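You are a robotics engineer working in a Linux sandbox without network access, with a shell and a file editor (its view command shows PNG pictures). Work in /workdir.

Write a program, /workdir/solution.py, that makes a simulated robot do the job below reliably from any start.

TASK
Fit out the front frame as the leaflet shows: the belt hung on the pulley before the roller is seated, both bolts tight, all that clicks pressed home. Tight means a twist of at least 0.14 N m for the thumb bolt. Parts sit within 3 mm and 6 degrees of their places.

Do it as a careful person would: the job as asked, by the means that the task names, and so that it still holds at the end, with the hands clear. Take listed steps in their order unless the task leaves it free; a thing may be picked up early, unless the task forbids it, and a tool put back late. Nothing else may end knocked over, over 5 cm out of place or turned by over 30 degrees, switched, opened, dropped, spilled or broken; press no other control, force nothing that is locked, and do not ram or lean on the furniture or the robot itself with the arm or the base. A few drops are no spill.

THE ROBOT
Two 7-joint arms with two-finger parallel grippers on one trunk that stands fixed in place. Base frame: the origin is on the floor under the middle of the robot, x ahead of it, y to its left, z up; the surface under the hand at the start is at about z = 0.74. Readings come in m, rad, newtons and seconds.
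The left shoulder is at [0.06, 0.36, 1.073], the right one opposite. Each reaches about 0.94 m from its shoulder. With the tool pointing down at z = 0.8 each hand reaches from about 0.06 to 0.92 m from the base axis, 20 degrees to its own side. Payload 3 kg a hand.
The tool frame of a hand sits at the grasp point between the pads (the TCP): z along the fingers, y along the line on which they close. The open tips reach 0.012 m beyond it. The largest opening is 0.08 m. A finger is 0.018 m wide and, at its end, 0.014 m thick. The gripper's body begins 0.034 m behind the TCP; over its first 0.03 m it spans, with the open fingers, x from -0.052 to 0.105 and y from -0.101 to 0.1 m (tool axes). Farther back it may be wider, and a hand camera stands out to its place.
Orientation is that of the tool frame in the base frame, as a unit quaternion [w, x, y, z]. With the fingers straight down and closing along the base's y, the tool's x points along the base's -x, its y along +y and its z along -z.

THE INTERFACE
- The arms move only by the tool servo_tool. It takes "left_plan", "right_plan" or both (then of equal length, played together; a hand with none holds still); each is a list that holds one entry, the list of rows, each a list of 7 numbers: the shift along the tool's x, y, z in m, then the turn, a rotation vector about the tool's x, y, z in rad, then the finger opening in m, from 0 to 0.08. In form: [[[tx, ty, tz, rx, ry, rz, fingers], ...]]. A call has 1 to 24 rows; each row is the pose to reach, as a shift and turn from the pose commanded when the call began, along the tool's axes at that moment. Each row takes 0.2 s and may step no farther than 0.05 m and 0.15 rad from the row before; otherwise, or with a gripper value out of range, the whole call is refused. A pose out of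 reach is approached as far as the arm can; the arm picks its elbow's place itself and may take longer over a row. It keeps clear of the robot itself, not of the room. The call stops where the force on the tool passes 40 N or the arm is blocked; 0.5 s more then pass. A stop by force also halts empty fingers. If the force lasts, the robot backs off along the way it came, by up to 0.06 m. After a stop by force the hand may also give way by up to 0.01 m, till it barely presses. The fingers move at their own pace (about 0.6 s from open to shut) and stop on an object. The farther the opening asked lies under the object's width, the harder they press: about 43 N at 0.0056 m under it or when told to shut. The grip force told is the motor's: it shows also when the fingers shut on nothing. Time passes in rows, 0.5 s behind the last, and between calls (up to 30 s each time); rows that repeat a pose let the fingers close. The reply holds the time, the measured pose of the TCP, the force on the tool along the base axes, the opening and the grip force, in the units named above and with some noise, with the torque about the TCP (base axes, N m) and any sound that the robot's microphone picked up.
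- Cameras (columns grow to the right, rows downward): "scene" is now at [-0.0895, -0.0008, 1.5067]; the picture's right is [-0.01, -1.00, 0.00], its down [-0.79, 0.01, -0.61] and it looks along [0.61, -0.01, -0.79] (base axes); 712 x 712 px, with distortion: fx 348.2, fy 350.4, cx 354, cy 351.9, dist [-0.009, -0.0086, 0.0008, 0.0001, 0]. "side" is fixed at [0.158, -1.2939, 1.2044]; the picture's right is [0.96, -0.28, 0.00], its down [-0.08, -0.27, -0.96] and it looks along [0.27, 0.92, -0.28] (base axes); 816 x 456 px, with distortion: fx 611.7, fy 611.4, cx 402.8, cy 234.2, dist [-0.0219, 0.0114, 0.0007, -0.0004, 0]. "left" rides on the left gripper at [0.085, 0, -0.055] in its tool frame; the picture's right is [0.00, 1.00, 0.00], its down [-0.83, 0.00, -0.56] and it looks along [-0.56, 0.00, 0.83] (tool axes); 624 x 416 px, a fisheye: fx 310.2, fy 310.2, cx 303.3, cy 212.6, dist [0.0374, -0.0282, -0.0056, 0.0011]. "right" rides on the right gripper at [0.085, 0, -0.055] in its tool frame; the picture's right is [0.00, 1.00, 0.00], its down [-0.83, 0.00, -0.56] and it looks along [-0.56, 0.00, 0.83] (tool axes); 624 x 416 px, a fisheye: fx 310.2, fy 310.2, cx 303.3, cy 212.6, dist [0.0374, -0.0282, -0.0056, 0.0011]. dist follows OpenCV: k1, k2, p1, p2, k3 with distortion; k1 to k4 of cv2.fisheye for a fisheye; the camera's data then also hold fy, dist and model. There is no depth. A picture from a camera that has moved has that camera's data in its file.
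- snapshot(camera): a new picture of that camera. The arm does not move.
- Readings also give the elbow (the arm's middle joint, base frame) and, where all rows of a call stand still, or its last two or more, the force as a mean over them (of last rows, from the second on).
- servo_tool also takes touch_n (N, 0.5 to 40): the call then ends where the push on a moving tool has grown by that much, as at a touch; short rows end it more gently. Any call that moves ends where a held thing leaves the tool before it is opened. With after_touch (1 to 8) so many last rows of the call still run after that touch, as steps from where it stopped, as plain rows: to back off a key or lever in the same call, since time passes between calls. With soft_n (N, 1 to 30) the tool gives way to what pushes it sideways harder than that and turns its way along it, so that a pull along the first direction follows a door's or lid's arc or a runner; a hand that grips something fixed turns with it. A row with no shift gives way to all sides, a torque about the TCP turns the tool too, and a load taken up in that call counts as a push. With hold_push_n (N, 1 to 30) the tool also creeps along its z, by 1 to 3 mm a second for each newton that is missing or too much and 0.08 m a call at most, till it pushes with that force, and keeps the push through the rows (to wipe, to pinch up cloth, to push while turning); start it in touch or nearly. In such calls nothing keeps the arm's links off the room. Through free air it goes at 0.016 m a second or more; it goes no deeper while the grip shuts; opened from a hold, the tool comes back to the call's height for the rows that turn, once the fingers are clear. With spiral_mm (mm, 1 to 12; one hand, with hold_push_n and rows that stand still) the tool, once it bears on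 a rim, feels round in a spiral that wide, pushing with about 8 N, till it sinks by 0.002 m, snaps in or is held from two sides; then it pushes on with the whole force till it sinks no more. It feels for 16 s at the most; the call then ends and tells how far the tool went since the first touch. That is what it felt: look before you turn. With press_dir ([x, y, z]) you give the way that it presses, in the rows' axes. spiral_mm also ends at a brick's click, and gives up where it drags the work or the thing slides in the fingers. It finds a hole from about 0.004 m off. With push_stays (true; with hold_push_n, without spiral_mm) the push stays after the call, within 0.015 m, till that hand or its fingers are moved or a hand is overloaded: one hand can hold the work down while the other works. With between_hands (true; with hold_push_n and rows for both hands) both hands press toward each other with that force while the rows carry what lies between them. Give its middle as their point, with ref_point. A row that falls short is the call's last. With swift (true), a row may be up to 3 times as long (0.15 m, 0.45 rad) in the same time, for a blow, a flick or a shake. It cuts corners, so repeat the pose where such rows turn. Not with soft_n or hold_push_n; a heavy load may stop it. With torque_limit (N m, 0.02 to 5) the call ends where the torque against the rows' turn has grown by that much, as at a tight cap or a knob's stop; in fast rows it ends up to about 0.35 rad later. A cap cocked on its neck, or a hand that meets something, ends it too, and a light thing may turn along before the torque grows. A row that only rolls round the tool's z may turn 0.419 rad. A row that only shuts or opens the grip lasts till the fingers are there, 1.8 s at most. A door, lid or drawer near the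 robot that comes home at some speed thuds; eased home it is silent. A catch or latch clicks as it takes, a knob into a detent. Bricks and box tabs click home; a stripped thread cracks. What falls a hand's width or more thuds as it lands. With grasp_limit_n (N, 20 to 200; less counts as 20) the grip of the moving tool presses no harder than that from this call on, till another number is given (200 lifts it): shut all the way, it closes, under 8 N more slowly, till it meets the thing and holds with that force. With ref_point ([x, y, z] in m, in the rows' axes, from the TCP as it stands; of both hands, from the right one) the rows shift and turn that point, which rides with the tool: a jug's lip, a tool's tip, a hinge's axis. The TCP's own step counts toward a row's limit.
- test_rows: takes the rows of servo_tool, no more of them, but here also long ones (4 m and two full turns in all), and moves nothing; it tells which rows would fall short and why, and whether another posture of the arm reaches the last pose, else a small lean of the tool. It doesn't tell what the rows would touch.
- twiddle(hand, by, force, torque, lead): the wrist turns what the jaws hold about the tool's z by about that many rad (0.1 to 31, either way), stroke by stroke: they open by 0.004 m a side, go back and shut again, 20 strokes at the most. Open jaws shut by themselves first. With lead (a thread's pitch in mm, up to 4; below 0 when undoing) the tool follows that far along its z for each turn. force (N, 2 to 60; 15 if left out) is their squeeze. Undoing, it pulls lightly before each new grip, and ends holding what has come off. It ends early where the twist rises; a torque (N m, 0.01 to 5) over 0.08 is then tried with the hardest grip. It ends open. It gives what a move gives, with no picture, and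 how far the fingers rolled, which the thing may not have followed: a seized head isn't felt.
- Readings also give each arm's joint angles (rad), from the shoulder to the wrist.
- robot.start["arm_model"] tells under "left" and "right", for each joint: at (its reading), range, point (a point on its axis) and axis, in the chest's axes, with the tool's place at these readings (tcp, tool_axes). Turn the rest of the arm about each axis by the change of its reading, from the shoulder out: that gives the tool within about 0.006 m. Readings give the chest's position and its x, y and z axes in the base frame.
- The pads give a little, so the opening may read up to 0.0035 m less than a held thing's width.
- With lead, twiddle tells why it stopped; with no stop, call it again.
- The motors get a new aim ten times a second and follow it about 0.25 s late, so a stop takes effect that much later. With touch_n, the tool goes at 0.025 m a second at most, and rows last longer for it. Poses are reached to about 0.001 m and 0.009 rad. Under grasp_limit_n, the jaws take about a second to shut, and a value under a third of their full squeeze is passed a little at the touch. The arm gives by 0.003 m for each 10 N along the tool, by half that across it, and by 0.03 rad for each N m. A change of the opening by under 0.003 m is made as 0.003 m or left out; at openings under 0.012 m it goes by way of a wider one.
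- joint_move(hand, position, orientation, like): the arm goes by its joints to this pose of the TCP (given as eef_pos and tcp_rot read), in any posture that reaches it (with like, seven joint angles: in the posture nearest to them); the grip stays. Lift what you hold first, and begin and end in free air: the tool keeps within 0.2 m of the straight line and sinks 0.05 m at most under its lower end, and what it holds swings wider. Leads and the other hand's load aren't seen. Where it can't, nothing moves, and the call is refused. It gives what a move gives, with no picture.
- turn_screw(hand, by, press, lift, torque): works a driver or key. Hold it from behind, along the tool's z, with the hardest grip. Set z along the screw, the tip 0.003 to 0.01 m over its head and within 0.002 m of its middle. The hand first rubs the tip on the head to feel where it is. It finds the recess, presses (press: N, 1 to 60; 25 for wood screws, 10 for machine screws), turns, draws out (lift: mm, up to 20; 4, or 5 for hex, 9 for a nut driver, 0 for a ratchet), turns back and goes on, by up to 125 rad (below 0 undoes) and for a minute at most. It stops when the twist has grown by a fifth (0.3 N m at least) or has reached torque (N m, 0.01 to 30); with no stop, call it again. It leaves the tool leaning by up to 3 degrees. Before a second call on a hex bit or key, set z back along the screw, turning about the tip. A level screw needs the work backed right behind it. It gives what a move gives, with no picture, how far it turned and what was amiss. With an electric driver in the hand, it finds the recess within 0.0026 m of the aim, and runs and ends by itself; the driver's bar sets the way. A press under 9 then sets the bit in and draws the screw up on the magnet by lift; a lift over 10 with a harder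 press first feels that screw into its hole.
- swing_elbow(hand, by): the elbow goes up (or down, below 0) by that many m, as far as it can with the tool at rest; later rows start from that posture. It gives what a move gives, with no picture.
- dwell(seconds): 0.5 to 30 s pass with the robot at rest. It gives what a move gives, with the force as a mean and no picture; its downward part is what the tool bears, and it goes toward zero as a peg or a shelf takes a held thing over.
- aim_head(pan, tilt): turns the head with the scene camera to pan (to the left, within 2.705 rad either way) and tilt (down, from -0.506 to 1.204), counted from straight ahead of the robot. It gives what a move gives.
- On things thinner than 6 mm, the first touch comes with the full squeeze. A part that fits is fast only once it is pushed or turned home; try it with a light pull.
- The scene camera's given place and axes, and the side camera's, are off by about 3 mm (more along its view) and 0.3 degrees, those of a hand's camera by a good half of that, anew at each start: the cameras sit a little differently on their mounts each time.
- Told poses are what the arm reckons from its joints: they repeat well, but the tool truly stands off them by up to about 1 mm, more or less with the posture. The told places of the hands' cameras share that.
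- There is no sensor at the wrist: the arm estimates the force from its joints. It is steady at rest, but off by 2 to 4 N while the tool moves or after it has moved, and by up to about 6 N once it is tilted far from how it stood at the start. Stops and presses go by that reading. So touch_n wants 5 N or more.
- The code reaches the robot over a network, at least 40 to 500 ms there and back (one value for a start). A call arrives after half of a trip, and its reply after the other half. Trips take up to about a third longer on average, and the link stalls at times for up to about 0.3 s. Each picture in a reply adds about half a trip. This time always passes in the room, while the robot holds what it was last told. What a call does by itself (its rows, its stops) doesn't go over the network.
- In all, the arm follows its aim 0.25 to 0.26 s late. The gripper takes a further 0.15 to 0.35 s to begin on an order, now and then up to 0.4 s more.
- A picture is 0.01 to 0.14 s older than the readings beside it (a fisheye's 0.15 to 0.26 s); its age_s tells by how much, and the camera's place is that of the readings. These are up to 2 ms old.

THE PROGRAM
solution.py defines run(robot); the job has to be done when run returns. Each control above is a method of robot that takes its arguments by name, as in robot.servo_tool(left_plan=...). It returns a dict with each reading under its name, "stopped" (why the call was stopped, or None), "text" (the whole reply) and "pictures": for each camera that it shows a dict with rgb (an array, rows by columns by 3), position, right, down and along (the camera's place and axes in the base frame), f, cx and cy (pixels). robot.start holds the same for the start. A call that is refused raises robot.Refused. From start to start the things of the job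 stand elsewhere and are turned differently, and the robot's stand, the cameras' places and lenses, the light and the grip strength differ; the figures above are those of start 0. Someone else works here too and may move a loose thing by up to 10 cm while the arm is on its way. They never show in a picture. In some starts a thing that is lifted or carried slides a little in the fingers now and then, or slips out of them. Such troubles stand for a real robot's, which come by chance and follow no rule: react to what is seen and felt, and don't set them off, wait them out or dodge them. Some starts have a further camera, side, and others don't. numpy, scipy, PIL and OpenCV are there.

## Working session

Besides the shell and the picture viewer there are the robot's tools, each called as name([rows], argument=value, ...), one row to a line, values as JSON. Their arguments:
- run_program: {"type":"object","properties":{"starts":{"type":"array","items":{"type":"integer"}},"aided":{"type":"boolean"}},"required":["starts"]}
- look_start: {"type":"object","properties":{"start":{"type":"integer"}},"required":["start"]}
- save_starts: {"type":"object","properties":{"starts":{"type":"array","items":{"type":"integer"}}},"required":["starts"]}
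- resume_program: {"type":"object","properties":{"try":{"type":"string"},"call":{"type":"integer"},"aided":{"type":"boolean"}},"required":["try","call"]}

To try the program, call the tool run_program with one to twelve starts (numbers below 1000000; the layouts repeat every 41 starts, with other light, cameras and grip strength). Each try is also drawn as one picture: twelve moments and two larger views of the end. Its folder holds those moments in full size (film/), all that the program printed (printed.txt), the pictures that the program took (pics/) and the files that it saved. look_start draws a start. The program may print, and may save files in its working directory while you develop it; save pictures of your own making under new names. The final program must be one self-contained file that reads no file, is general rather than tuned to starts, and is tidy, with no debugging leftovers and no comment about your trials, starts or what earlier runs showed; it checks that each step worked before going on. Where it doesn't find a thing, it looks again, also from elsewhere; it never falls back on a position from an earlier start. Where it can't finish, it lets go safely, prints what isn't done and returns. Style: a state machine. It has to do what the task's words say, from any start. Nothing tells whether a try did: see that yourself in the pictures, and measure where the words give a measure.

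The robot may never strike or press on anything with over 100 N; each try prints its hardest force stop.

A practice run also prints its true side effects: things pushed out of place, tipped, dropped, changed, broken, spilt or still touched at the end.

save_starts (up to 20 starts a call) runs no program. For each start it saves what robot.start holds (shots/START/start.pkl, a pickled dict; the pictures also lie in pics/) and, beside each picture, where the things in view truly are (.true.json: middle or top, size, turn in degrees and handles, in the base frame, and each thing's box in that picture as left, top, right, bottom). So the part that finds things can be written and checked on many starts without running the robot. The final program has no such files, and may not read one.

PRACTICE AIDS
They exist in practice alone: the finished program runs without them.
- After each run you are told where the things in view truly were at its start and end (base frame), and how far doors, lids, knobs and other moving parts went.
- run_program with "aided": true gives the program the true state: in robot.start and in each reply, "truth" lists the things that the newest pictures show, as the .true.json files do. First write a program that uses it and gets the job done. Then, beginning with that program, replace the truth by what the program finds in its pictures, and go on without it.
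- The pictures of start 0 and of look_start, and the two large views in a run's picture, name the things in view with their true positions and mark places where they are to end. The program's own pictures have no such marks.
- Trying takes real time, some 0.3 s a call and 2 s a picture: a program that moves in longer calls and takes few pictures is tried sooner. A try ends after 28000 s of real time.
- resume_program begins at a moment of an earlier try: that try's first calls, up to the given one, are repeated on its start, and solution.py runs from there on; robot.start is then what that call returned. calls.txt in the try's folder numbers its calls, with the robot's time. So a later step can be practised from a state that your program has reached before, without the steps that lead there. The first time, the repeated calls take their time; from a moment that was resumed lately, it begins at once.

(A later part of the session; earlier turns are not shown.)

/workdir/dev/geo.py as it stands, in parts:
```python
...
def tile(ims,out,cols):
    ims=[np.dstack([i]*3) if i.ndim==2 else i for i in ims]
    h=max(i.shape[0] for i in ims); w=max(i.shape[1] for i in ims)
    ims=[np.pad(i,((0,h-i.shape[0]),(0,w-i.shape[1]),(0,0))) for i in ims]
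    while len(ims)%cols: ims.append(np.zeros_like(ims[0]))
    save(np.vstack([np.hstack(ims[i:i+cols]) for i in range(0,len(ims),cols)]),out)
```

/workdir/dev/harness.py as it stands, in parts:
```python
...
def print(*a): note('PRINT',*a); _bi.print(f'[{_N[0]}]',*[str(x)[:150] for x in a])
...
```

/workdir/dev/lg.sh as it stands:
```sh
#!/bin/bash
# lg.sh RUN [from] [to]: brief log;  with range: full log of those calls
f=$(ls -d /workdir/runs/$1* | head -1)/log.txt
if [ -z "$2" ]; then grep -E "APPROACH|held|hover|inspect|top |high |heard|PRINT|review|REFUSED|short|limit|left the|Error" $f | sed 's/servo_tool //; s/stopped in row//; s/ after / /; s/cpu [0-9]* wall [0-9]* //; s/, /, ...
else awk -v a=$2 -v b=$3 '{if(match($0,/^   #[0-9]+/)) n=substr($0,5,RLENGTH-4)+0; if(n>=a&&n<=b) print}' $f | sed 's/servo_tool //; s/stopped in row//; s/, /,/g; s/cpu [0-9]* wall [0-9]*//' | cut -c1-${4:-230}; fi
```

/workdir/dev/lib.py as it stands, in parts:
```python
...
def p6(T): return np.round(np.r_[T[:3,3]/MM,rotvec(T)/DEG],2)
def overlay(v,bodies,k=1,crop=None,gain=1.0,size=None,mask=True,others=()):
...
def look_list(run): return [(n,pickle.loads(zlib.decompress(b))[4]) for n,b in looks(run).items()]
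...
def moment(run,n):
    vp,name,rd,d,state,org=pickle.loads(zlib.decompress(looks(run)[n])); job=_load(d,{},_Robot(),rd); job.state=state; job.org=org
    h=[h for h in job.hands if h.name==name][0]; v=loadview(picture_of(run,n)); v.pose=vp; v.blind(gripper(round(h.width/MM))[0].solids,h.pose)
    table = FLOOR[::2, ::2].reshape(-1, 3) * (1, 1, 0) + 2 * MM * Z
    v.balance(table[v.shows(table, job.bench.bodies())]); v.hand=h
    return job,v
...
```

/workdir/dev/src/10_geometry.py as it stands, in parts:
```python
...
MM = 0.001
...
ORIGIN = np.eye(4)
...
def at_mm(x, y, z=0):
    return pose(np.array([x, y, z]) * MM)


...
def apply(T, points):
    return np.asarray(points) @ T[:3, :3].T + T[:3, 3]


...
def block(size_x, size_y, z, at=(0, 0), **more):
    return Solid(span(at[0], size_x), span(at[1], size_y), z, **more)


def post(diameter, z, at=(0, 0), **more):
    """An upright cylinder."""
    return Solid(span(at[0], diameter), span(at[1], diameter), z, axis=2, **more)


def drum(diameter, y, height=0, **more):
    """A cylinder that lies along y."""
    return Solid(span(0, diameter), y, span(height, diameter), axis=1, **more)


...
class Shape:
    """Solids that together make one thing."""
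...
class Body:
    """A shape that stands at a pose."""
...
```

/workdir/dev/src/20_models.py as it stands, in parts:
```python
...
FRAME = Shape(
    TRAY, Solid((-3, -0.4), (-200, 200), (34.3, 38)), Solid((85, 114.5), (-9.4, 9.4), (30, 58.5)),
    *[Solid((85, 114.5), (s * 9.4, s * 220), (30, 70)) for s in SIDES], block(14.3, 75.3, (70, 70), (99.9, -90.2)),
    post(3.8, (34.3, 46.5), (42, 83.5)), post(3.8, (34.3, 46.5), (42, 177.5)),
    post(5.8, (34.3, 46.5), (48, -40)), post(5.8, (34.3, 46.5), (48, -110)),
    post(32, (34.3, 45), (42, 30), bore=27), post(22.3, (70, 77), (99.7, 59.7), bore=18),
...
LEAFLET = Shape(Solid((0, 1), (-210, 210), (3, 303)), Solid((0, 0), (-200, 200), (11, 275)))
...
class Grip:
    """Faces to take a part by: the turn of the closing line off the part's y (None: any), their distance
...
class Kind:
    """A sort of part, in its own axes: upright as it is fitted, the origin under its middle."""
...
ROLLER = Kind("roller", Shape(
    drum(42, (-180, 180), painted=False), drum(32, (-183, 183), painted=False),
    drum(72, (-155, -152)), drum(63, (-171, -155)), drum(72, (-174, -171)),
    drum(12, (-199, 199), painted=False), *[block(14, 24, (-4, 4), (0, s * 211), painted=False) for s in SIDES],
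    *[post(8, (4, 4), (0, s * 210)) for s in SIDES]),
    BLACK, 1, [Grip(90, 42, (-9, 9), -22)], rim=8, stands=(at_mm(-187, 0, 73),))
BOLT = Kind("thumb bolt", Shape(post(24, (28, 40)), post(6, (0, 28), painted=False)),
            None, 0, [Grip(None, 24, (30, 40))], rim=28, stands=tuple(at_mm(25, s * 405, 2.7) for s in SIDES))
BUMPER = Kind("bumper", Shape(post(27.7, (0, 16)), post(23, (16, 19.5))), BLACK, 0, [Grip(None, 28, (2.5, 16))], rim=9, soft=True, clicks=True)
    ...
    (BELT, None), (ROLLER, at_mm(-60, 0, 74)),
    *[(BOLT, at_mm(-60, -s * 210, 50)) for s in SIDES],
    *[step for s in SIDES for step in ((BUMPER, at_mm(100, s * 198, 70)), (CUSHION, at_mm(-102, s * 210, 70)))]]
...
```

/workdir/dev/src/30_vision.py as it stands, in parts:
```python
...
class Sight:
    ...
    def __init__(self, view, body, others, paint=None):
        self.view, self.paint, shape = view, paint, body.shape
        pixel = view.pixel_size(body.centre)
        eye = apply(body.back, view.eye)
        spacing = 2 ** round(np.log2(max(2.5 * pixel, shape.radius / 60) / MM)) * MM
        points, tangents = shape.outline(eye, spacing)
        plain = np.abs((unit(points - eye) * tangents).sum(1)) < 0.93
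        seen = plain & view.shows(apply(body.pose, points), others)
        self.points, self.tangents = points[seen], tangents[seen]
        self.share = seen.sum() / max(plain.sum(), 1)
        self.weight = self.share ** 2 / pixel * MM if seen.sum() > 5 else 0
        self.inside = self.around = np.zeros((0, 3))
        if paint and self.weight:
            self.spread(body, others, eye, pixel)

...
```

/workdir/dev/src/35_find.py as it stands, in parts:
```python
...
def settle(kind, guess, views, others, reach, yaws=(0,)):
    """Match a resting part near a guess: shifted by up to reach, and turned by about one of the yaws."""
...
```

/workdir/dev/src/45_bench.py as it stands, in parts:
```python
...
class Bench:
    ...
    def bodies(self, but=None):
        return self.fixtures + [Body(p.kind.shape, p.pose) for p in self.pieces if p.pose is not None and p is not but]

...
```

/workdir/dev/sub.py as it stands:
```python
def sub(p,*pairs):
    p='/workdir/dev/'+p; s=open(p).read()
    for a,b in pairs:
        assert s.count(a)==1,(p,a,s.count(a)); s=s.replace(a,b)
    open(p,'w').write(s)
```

```bash
cd /workdir/dev; ./lg.sh 016 165 200 260 | grep -v "rows=[0-9]* t=\|TRUE\|snapshot" | sed 's/right rows=12 torque_limit=0.25//; s/p=\[[^]]*\]//; s/(right hand): the//; s/; the commanded.*//' | awk '/^   torque/{printf "%s",$0;next}{printf "\n%s",$0}' | cut -c1-160; cat > a.py <<'E'
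from lib import *
ims=[]
ns=[n for n,_ in look_list('016')]
for n in ns[0],ns[-2],ns[-1]:
    job,v=moment('016',n)
    ims.append(overlay(v,[],3 if n!=ns[-1] else 5,(-.06,-.21,.085),1.3,(520,420),mask=False))
for n,c in ((145,(-.06,.21,.085)),(162,(-.06,.21,.085)),(194,(-.04,-.3,.01))):
    job,v=moment('014',n)
    ims.append(overlay(v,[],2.5,c,1.3,(520,420),mask=False))
tile(ims,'/tmp/o.png',3)
E
OMP_NUM_THREADS=1 python a.py
```

```text
   #165  t=436  F=[4,1,1] w=23.9 g=35    torque [-0.3,0.11,-0.07] [0.2,-0.8,-0.2,-0.1,0.0,42.1]
   #166  t=441  F=[2,-1,1] w=23.9 g=36    torque [-0.04,0.05,-0.03] [0.1,-0.6,0.3,-0.2,-0.1,42.0]
   #167  t=445  F=[3,1,0] w=23.9 g=35    torque [-0.18,-0.06,-0.17] [0.4,-0.4,-0.9,0.2,-0.2,41.9]
   #168  t=449  F=[0,0,2] w=23.8 g=35  8  torque grew by the amount asked   torque [-0.14,-0.03,0.07] [0.4,0.1,-1.4,-0.0,0.2,-42.3]
   #171  t=459  F=[1,0,2] w=23.7 g=35    torque [-0.16,0.12,-0.11] [0.5,-0.4,-0.2,0.1,0.2,42.2]
   #172  t=464  F=[3,0,-1] w=23.8 g=35    torque [-0.16,-0.05,-0.08] [0.4,-0.5,0.2,0.0,0.1,42.5]
   #173  t=468  F=[0,0,1] w=23.7 g=35    torque [0.05,0.03,-0.17] [0.6,-0.4,-0.3,-0.1,0.0,42.4]
   #174  t=473  F=[1,0,0] w=23.9 g=34    torque [-0.07,0.08,-0.11] [0.6,-0.4,0.2,-0.1,0.0,42.2]
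   #175  t=479  F=[4,1,1] w=23.7 g=35    torque [-0.19,0.06,-0.07] [-0.1,-0.9,-1.4,0.0,0.3,42.7]
   #176  t=483  F=[4,0,0] w=23.8 g=34    torque [-0.06,0.12,-0.07] [0.0,-0.8,-1.5,0.0,-0.1,42.5]
  bolt [-60.0,-210.0,57.5,0.0,0.0,0.0] 1.72
   #179  t=489  F=[4,1,1] w=23.7 g=35    torque [-0.13,0.15,-0.06] [-0.1,-0.7,-0.2,0.0,0.1,42.5]
   #180  t=493  F=[5,1,0] w=23.9 g=35    torque [-0.03,0.33,-0.09] [0.1,-0.5,-0.1,0.0,0.1,42.4]
   #181  t=498  F=[4,0,-1] w=23.9 g=35    torque [-0.17,-0.11,0.08] [0.1,-0.5,0.1,0.1,0.0,42.2]
   #182  t=502  F=[0,2,0] w=23.9 g=35  10  torque grew by the amount asked   torque [-0.16,-0.08,-0.12] [-0.1,-0.0,-0.1,0.1,-0.1,-17.4]
   #185  t=510  F=[3,1,1] w=23.9 g=35    torque [-0.14,-0.09,0.16] [0.4,-0.5,0.8,0.1,0.2,41.9]
   #186  t=514  F=[4,-1,1] w=23.8 g=35    torque [-0.14,0.13,0.06] [0.6,-0.3,0.6,0.1,-0.1,41.9]
   #187  t=517  F=[1,2,0] w=23.9 g=35  10  torque grew by the amount asked   torque [-0.01,-0.02,0.02] [0.1,-0.1,0.5,0.1,-0.2,-18.8]
   #190  t=526  F=[5,1,0] w=23.9 g=35    torque [-0.16,0.11,0.35] [0.1,-0.5,0.7,0.3,-0.1,41.9]
   #191  t=530  F=[3,-1,1] w=23.9 g=35    torque [-0.05,-0.02,0.22] [0.3,-0.3,0.7,0.2,-0.1,41.9]
   #192  t=534  F=[2,-2,1] w=23.9 g=35    torque [-0.03,-0.06,0.07] [0.3,-0.4,0.5,0.2,-0.4,41.9]
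   #193  t=538  F=[0,1,0] w=23.9 g=35  9  torque grew by the amount asked   torque [-0.23,0.06,-0.01] [-0.1,0.6,0.1,-0.0,0.0,-39.8]
   #196  t=547  F=[3,0,1] w=23.9 g=35    torque [0.02,0.05,0.21] [0.1,-0.6,0.6,0.3,0.2,42.1]
  bolt [-60.0,-210.0,57.0,0.0,0.0,0.0] 1.63
   #199  t=554  F=[2,0,0] w=23.8 g=35    torque [-0.15,0.18,0.0] [0.4,-0.3,0.5,0.2,0.1,41.9]
   #200  t=557  F=[-1,-2,2] w=23.7 g=35  9  torque grew by the amount asked   torque [0.0,0.0,0.08] [0.4,-0.0,-1.8,0.1,0.5,-36.8]
```

View /tmp/o.png

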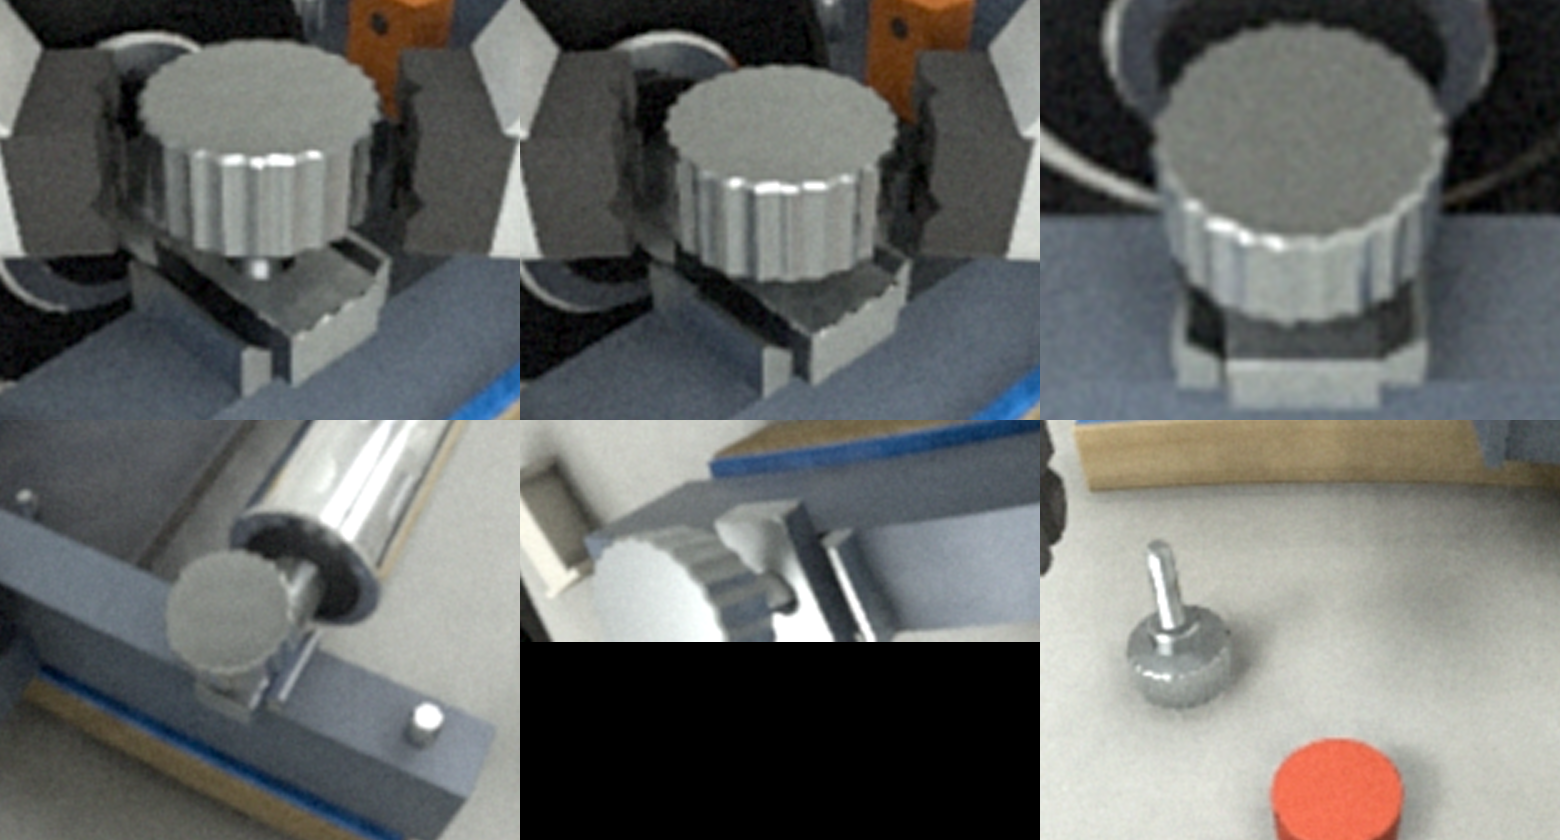

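```bash
cd /workdir/dev; python - <<'E'
from sub import sub
sub('src/20_models.py',
("""    drum(42, (-180, 180), painted=False), drum(32, (-183, 183), painted=False),
    drum(72, (-155, -152)), drum(63, (-171, -155)), drum(72, (-174, -171)),
""","""    drum(42, (-180, 180), painted=False), drum(32, (-183, 183), painted=False, sharp=False),
    *[drum(size, y, sharp=False) for size, y in ((72, (-155, -152)), (63, (-171, -155)), (72, (-174, -171)))],
"""),
("Shape(post(24, (28, 40)), post(6, (0, 28), painted=False))","Shape(post(24, (28, 40)), post(12, (21.5, 28), painted=False), post(6, (0, 21.5), painted=False))"),
("[Grip(None, 24, (30, 40))], rim=28,","[Grip(None, 24, (29, 40))], rim=21.5,"),
("at_mm(-60, -s * 210, 50)","at_mm(-60, -s * 210, 56.6)"))
sub('src/30_vision.py',("shape.radius / 60)","shape.radius / 100)"))
E
cat > a.py <<'E'
from lib import *
print(FRAME.radius,ROLLER.shape.radius,LEAFLET.radius)
for run,n,T in (('015',102,ROLLER.stands[0]),('015',112,ROLLER.stands[0]),('015',122,ROLLER.stands[0]),('015',134,at_mm(-60,0,74)),('014',100,ROLLER.stands[0]),('014',94,ROLLER.stands[0]),('015',147,at_mm(-60,0,74)),('014',127,at_mm(-60,0,75.3))):
    job,v=moment(run,n)
    for d in (0,0),(1,3.3),(-1,-2.2):
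        m=settle(ROLLER,T@at_mm(*d),[v],job.bench.bodies(job.roller),7*MM); print(run,n,p6(m.pose)[[0,1,5]],round(m.score,2),round(m.share,2),end=' | ')
    print()
E
OMP_NUM_THREADS=1 python a.py
```

```text
0.2928084911678622 0.22873784120691534 0.25807024237598564
015 102 [-186.37   -0.5    -0.08] 1.28 0.8 | 015 102 [-186.38   -0.65   -0.08] 1.25 0.8 | 015 102 [-186.37    0.05   -0.07] 1.31 0.8 | 
015 112 [-186.38   -0.49   -0.06] 1.37 0.79 | 015 112 [-186.38   -1.03   -0.07] 1.4 0.79 | 015 112 [-186.39   -1.04   -0.07] 1.31 0.79 | 
015 122 [-186.36   -0.54   -0.07] 1.35 0.8 | 015 122 [-186.36   -0.81   -0.07] 1.36 0.8 | 015 122 [-186.37   -0.59   -0.07] 1.36 0.79 | 
015 134 [-59.64  -0.45   0.09] 1.29 0.79 | 015 134 [-59.63  -0.96   0.09] 1.32 0.8 | 015 134 [-59.75  -0.57   0.12] 1.29 0.8 | 
014 100 [-192.24    0.15    1.53] 1.38 0.99 | 014 100 [-192.18    0.14    1.53] 1.38 0.99 | 014 100 [-192.16    0.03    1.52] 1.38 0.99 | 
014 94 [-188.2    -0.77    0.47] 1.41 0.77 | 014 94 [-185.78    2.95   -0.48] 1.38 0.78 | 014 94 [-192.36    1.89    1.39] 1.49 0.78 | 
015 147 [-59.79  -1.51  -0.03] 1.21 0.5 | 015 147 [-60.63  -1.41   0.52] 1.28 0.49 | 015 147 [-60.63  -1.41   0.52] 1.28 0.49 | 
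014 127 [-59.31   3.26  -0.32] 1.43 0.28 | 014 127 [-55.61   3.12  -1.46] 1.52 0.27 | 014 127 [-55.42   3.31  -1.53] 1.4 0.27 | 
```

```bash
cd /workdir/dev; python - <<'E'
from sub import sub
sub('src/30_vision.py',("shape.radius / 100)","shape.radius / 60)"))
E
cat > a.py <<'E'
from lib import *
FLAT=Kind("flat",Shape(block(14,24,(-4,4),(0,-211)),post(8,(4,4),(0,-210)),drum(12,(-199,-183),sharp=False)),None,1,[],rim=0)
ims=[]
for run,n,T in (('015',102,ROLLER.stands[0]),('015',112,ROLLER.stands[0]),('015',122,ROLLER.stands[0]),('015',134,at_mm(-60,0,74)),('014',100,ROLLER.stands[0]),('014',94,ROLLER.stands[0]),('015',141,at_mm(-60,0,74)),('014',127,at_mm(-60,0,74))):
    job,v=moment(run,n)
    for d in (0,0),(1,3.3),(-1,-2.2):
        m=settle(FLAT,T@at_mm(*d),[v],job.bench.bodies(job.roller),7*MM); print(run,n,apply(m.pose,(0,-.21,0))[:2]/MM,p6(m.pose)[5],round(m.score,2),round(m.share,2),end=' | ')
    print(); ims.append(overlay(v,[Body(FLAT.shape,m.pose),Body(FRAME,ORIGIN)],5,apply(T,(0,-.21,0)),1.2,(380,380),mask=False))
tile(ims,'/tmp/o.png',4)
E
OMP_NUM_THREADS=1 python a.py
```

```text
015 102 [-186.68 -209.78] 0.18 1.53 1.0 | 015 102 [-186.67 -209.48] 0.07 1.59 1.0 | 015 102 [-186.66 -209.83] 0.02 1.54 1.0 | 
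015 112 [-186.61 -209.31] -0.18 1.64 1.0 | 015 112 [-186.62 -209.7 ] -0.21 1.48 1.0 | 015 112 [-186.61 -209.39] -0.22 1.64 1.0 | 
015 122 [-186.6  -209.24] -0.21 1.64 1.0 | 015 122 [-186.6  -209.18] -0.2 1.68 1.0 | 015 122 [-186.6  -209.27] -0.21 1.61 1.0 | 
015 134 [ -59.31 -210.17] 0.12 1.81 1.0 | 015 134 [ -59.31 -210.23] 0.08 1.84 1.0 | 015 134 [ -59.31 -210.22] 0.12 1.83 1.0 | 
014 100 [-187.15 -208.96] -0.92 1.51 1.0 | 014 100 [-187.24 -208.8 ] -0.93 1.51 1.0 | 014 100 [-187.19 -208.88] -0.95 1.51 1.0 | 
014 94 [-186.9  -210.12] 1.37 1.51 1.0 | 014 94 [-187.33 -209.75] 2.73 1.49 1.0 | 014 94 [-187.33 -209.75] 2.73 1.49 1.0 | 
015 141 [ -59.27 -209.94] 0.08 1.73 1.0 | 015 141 [ -59.27 -209.9 ] 0.08 1.73 1.0 | 015 141 [ -59.27 -209.9 ] 0.08 1.73 0.99 | 
014 127 [ -59.76 -206.8 ] -0.41 1.56 0.18 | 014 127 [ -58.81 -206.76] -1.64 1.93 0.11 | 014 127 [ -59.23 -206.82] -1.16 1.55 0.2 | 
```

View /tmp/o.png

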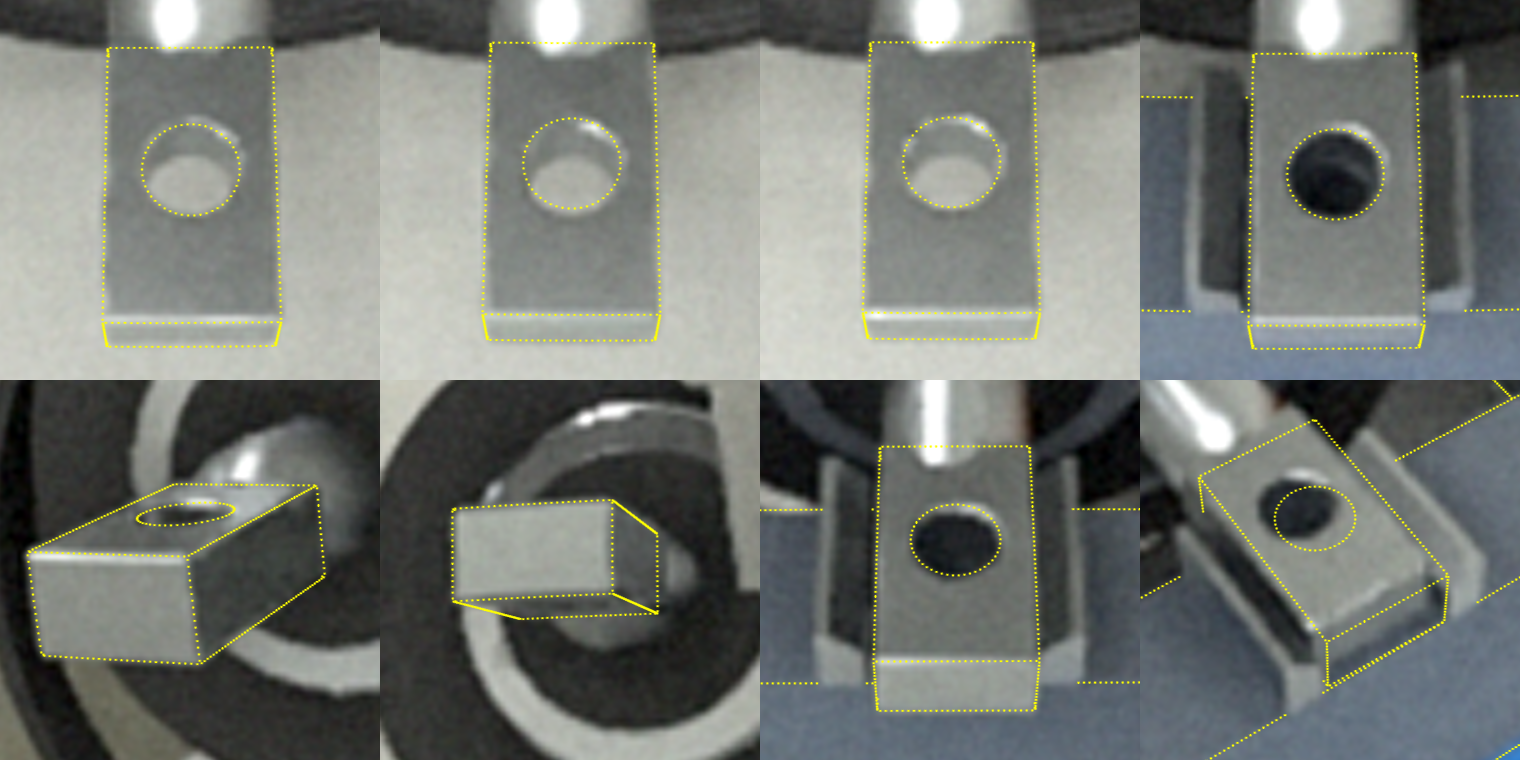

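```bash
cd /workdir/dev; grep -n -B2 -A7 "fell short" ../runs/012_start1/log.txt | cut -c1-520 | head -30; grep -h "left the tool" -B6 -A3 ../runs/012_start4/log.txt | cut -c1-200 | head -14; cat t10.py
```

```text
114-   #57 servo_tool left rows=24 t=165 p=[-187.8, -272.6, 121.7] F=[-1, 2, -1] w=14.7 g=33 left hand out of reach, approached as far as the arm can: row 3 (row 3: the arm would meet the other arm; short by 0.005 m and 0.0 rad)
115-   #58 servo_tool left rows=4 t=166 p=[-188.1, -272.6, 100.5] F=[0, 1, 0] w=14.7 g=33 
116:PRINT breaker, carry: the arm fell short
117-== RECOVER breaker after #58 try 1 cpu 31 wall 150
118-   #59 servo_tool left rows=6 t=168 p=[-188.1, -272.3, 120.5] F=[-2, 2, -2] w=14.7 g=33 
119:PRINT breaker, recover: the arm fell short
120-== FINISH breaker after #59 try 2 cpu 31 wall 152
121-   #60 servo_tool left rows=20 t=172 p=[113.8, 58.2, 341.3] F=[0, 0, -1] w=14.7 g=33 
122:PRINT breaker, finish: the arm fell short
      TRUE wheel hood [-50.0, 337.0, 14.0] yaw -90.00 tilt 0 [0.74, 0.768]
      TRUE wheel hood [40.0, -241.0, 64.0] yaw -90.00 tilt 0 [0.79, 0.818]
  hover [0.2, -0.1, -0.2, 0.1, -0.0, 0.3] 1.31 1.00
== GRASP hood after #72 try 1 cpu 21 wall 174
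   #73 servo_tool left rows=20 touch_n=8 t=197 p=[-49.6, 336.2, 20.9] F=[0, -2, 0] w=75.0 g=0 
   #74 servo_tool left rows=6 t=199 p=[-49.6, 336.2, 20.9] F=[0, -2, 0] w=62.1 g=43 
   #75 servo_tool left rows=11 t=201 p=[-50.4, 336.4, 86.5] F=[0, 0, 0] w=35.2 g=0 stopped in row 9 (left hand): the held thing left the tool; the commanded pose is now the measured one
PRINT hood, grasp: stopped in row 9 (left hand): the held thing left the tool; the commanded pose is now the measured one
== RECOVER hood after #75 try 1 cpu 21 wall 180
   #76 servo_tool left rows=5 t=203 p=[-50.3, 336.6, 86.6] F=[1, 0, -1] w=44.7 g=0 
   #77 servo_tool left rows=11 t=206 p=[-50.0, 336.8, 156.3] F=[0, -1, -1] w=44.7 g=0 
from lib import *
def note(*a): pass
KINDS={k.name.split()[-1]:k for k,_ in STEPS}
def truth_bench(s):
    st=pickle.load(open(f'/workdir/shots/{s}/start.pkl','rb')); o,tr=shot_truth(s)
    hands=[Hand(None,sd,dict(st),pose(o)) for sd in SIDES]; bench=Bench()
    for h in hands: h.told_aim=inverse(h.base)@h.rest
    sv=View(st['pictures']['scene']); sv.pose=inverse(pose(o))@sv.told
    bench.fixtures.append(Body(LEAFLET_STAND,nudge(LEAFLET,find_leaflet(sv),[sv],bench.bodies(),42*MM,12*DEG)))
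    for t in tr:
        k=KINDS.get(t['name'].split()[-1])
        if k is None: print('?',t['name']); continue
        p=[p for p in bench.pieces if p.kind is k and p.pose is None][0]
        p.pose=pose((np.array(t['centre'])-o)*(1,1,0),(t['yaw']+90)*DEG*Z)
        if k.stands: p.pose=min(k.stands,key=lambda T:distance_between(T,p.pose))
    return hands,bench
if __name__=='__main__':
  for s in range(int(sys.argv[1]),40,2):
    hands,bench=truth_bench(s); line=f'{s:2d}'; t=time.time()
    for kind,seat in STEPS:
        ps=[p for p in bench.pieces if p.kind is kind and p.pose is not None and not p.fitted]
        if kind is BELT: ps[0].pose=None; continue
        if not ps: continue
        p=min(ps,key=lambda p:distance_between(p.pose,seat))
        tf=plan_transfer(hands,p,shifted(seat,kind.let_go*MM*Z),bench.bodies(p))
        line+=f' {kind.name.split()[-1][:3]}:'+(f'{tf.hand.name[0]}{tf.cost:.0f}'+(f'/{tilt_of(tf.hold@DOWN)/DEG:.0f}' if tilt_of(tf.hold@DOWN)>.01 else '')+'s'*(len(tf.pick.way)>2) if tf.hand else 'XXXX')
        p.pose,p.fitted=seat,True
    print(line,f'{time.time()-t:.0f}s',flush=True)
```

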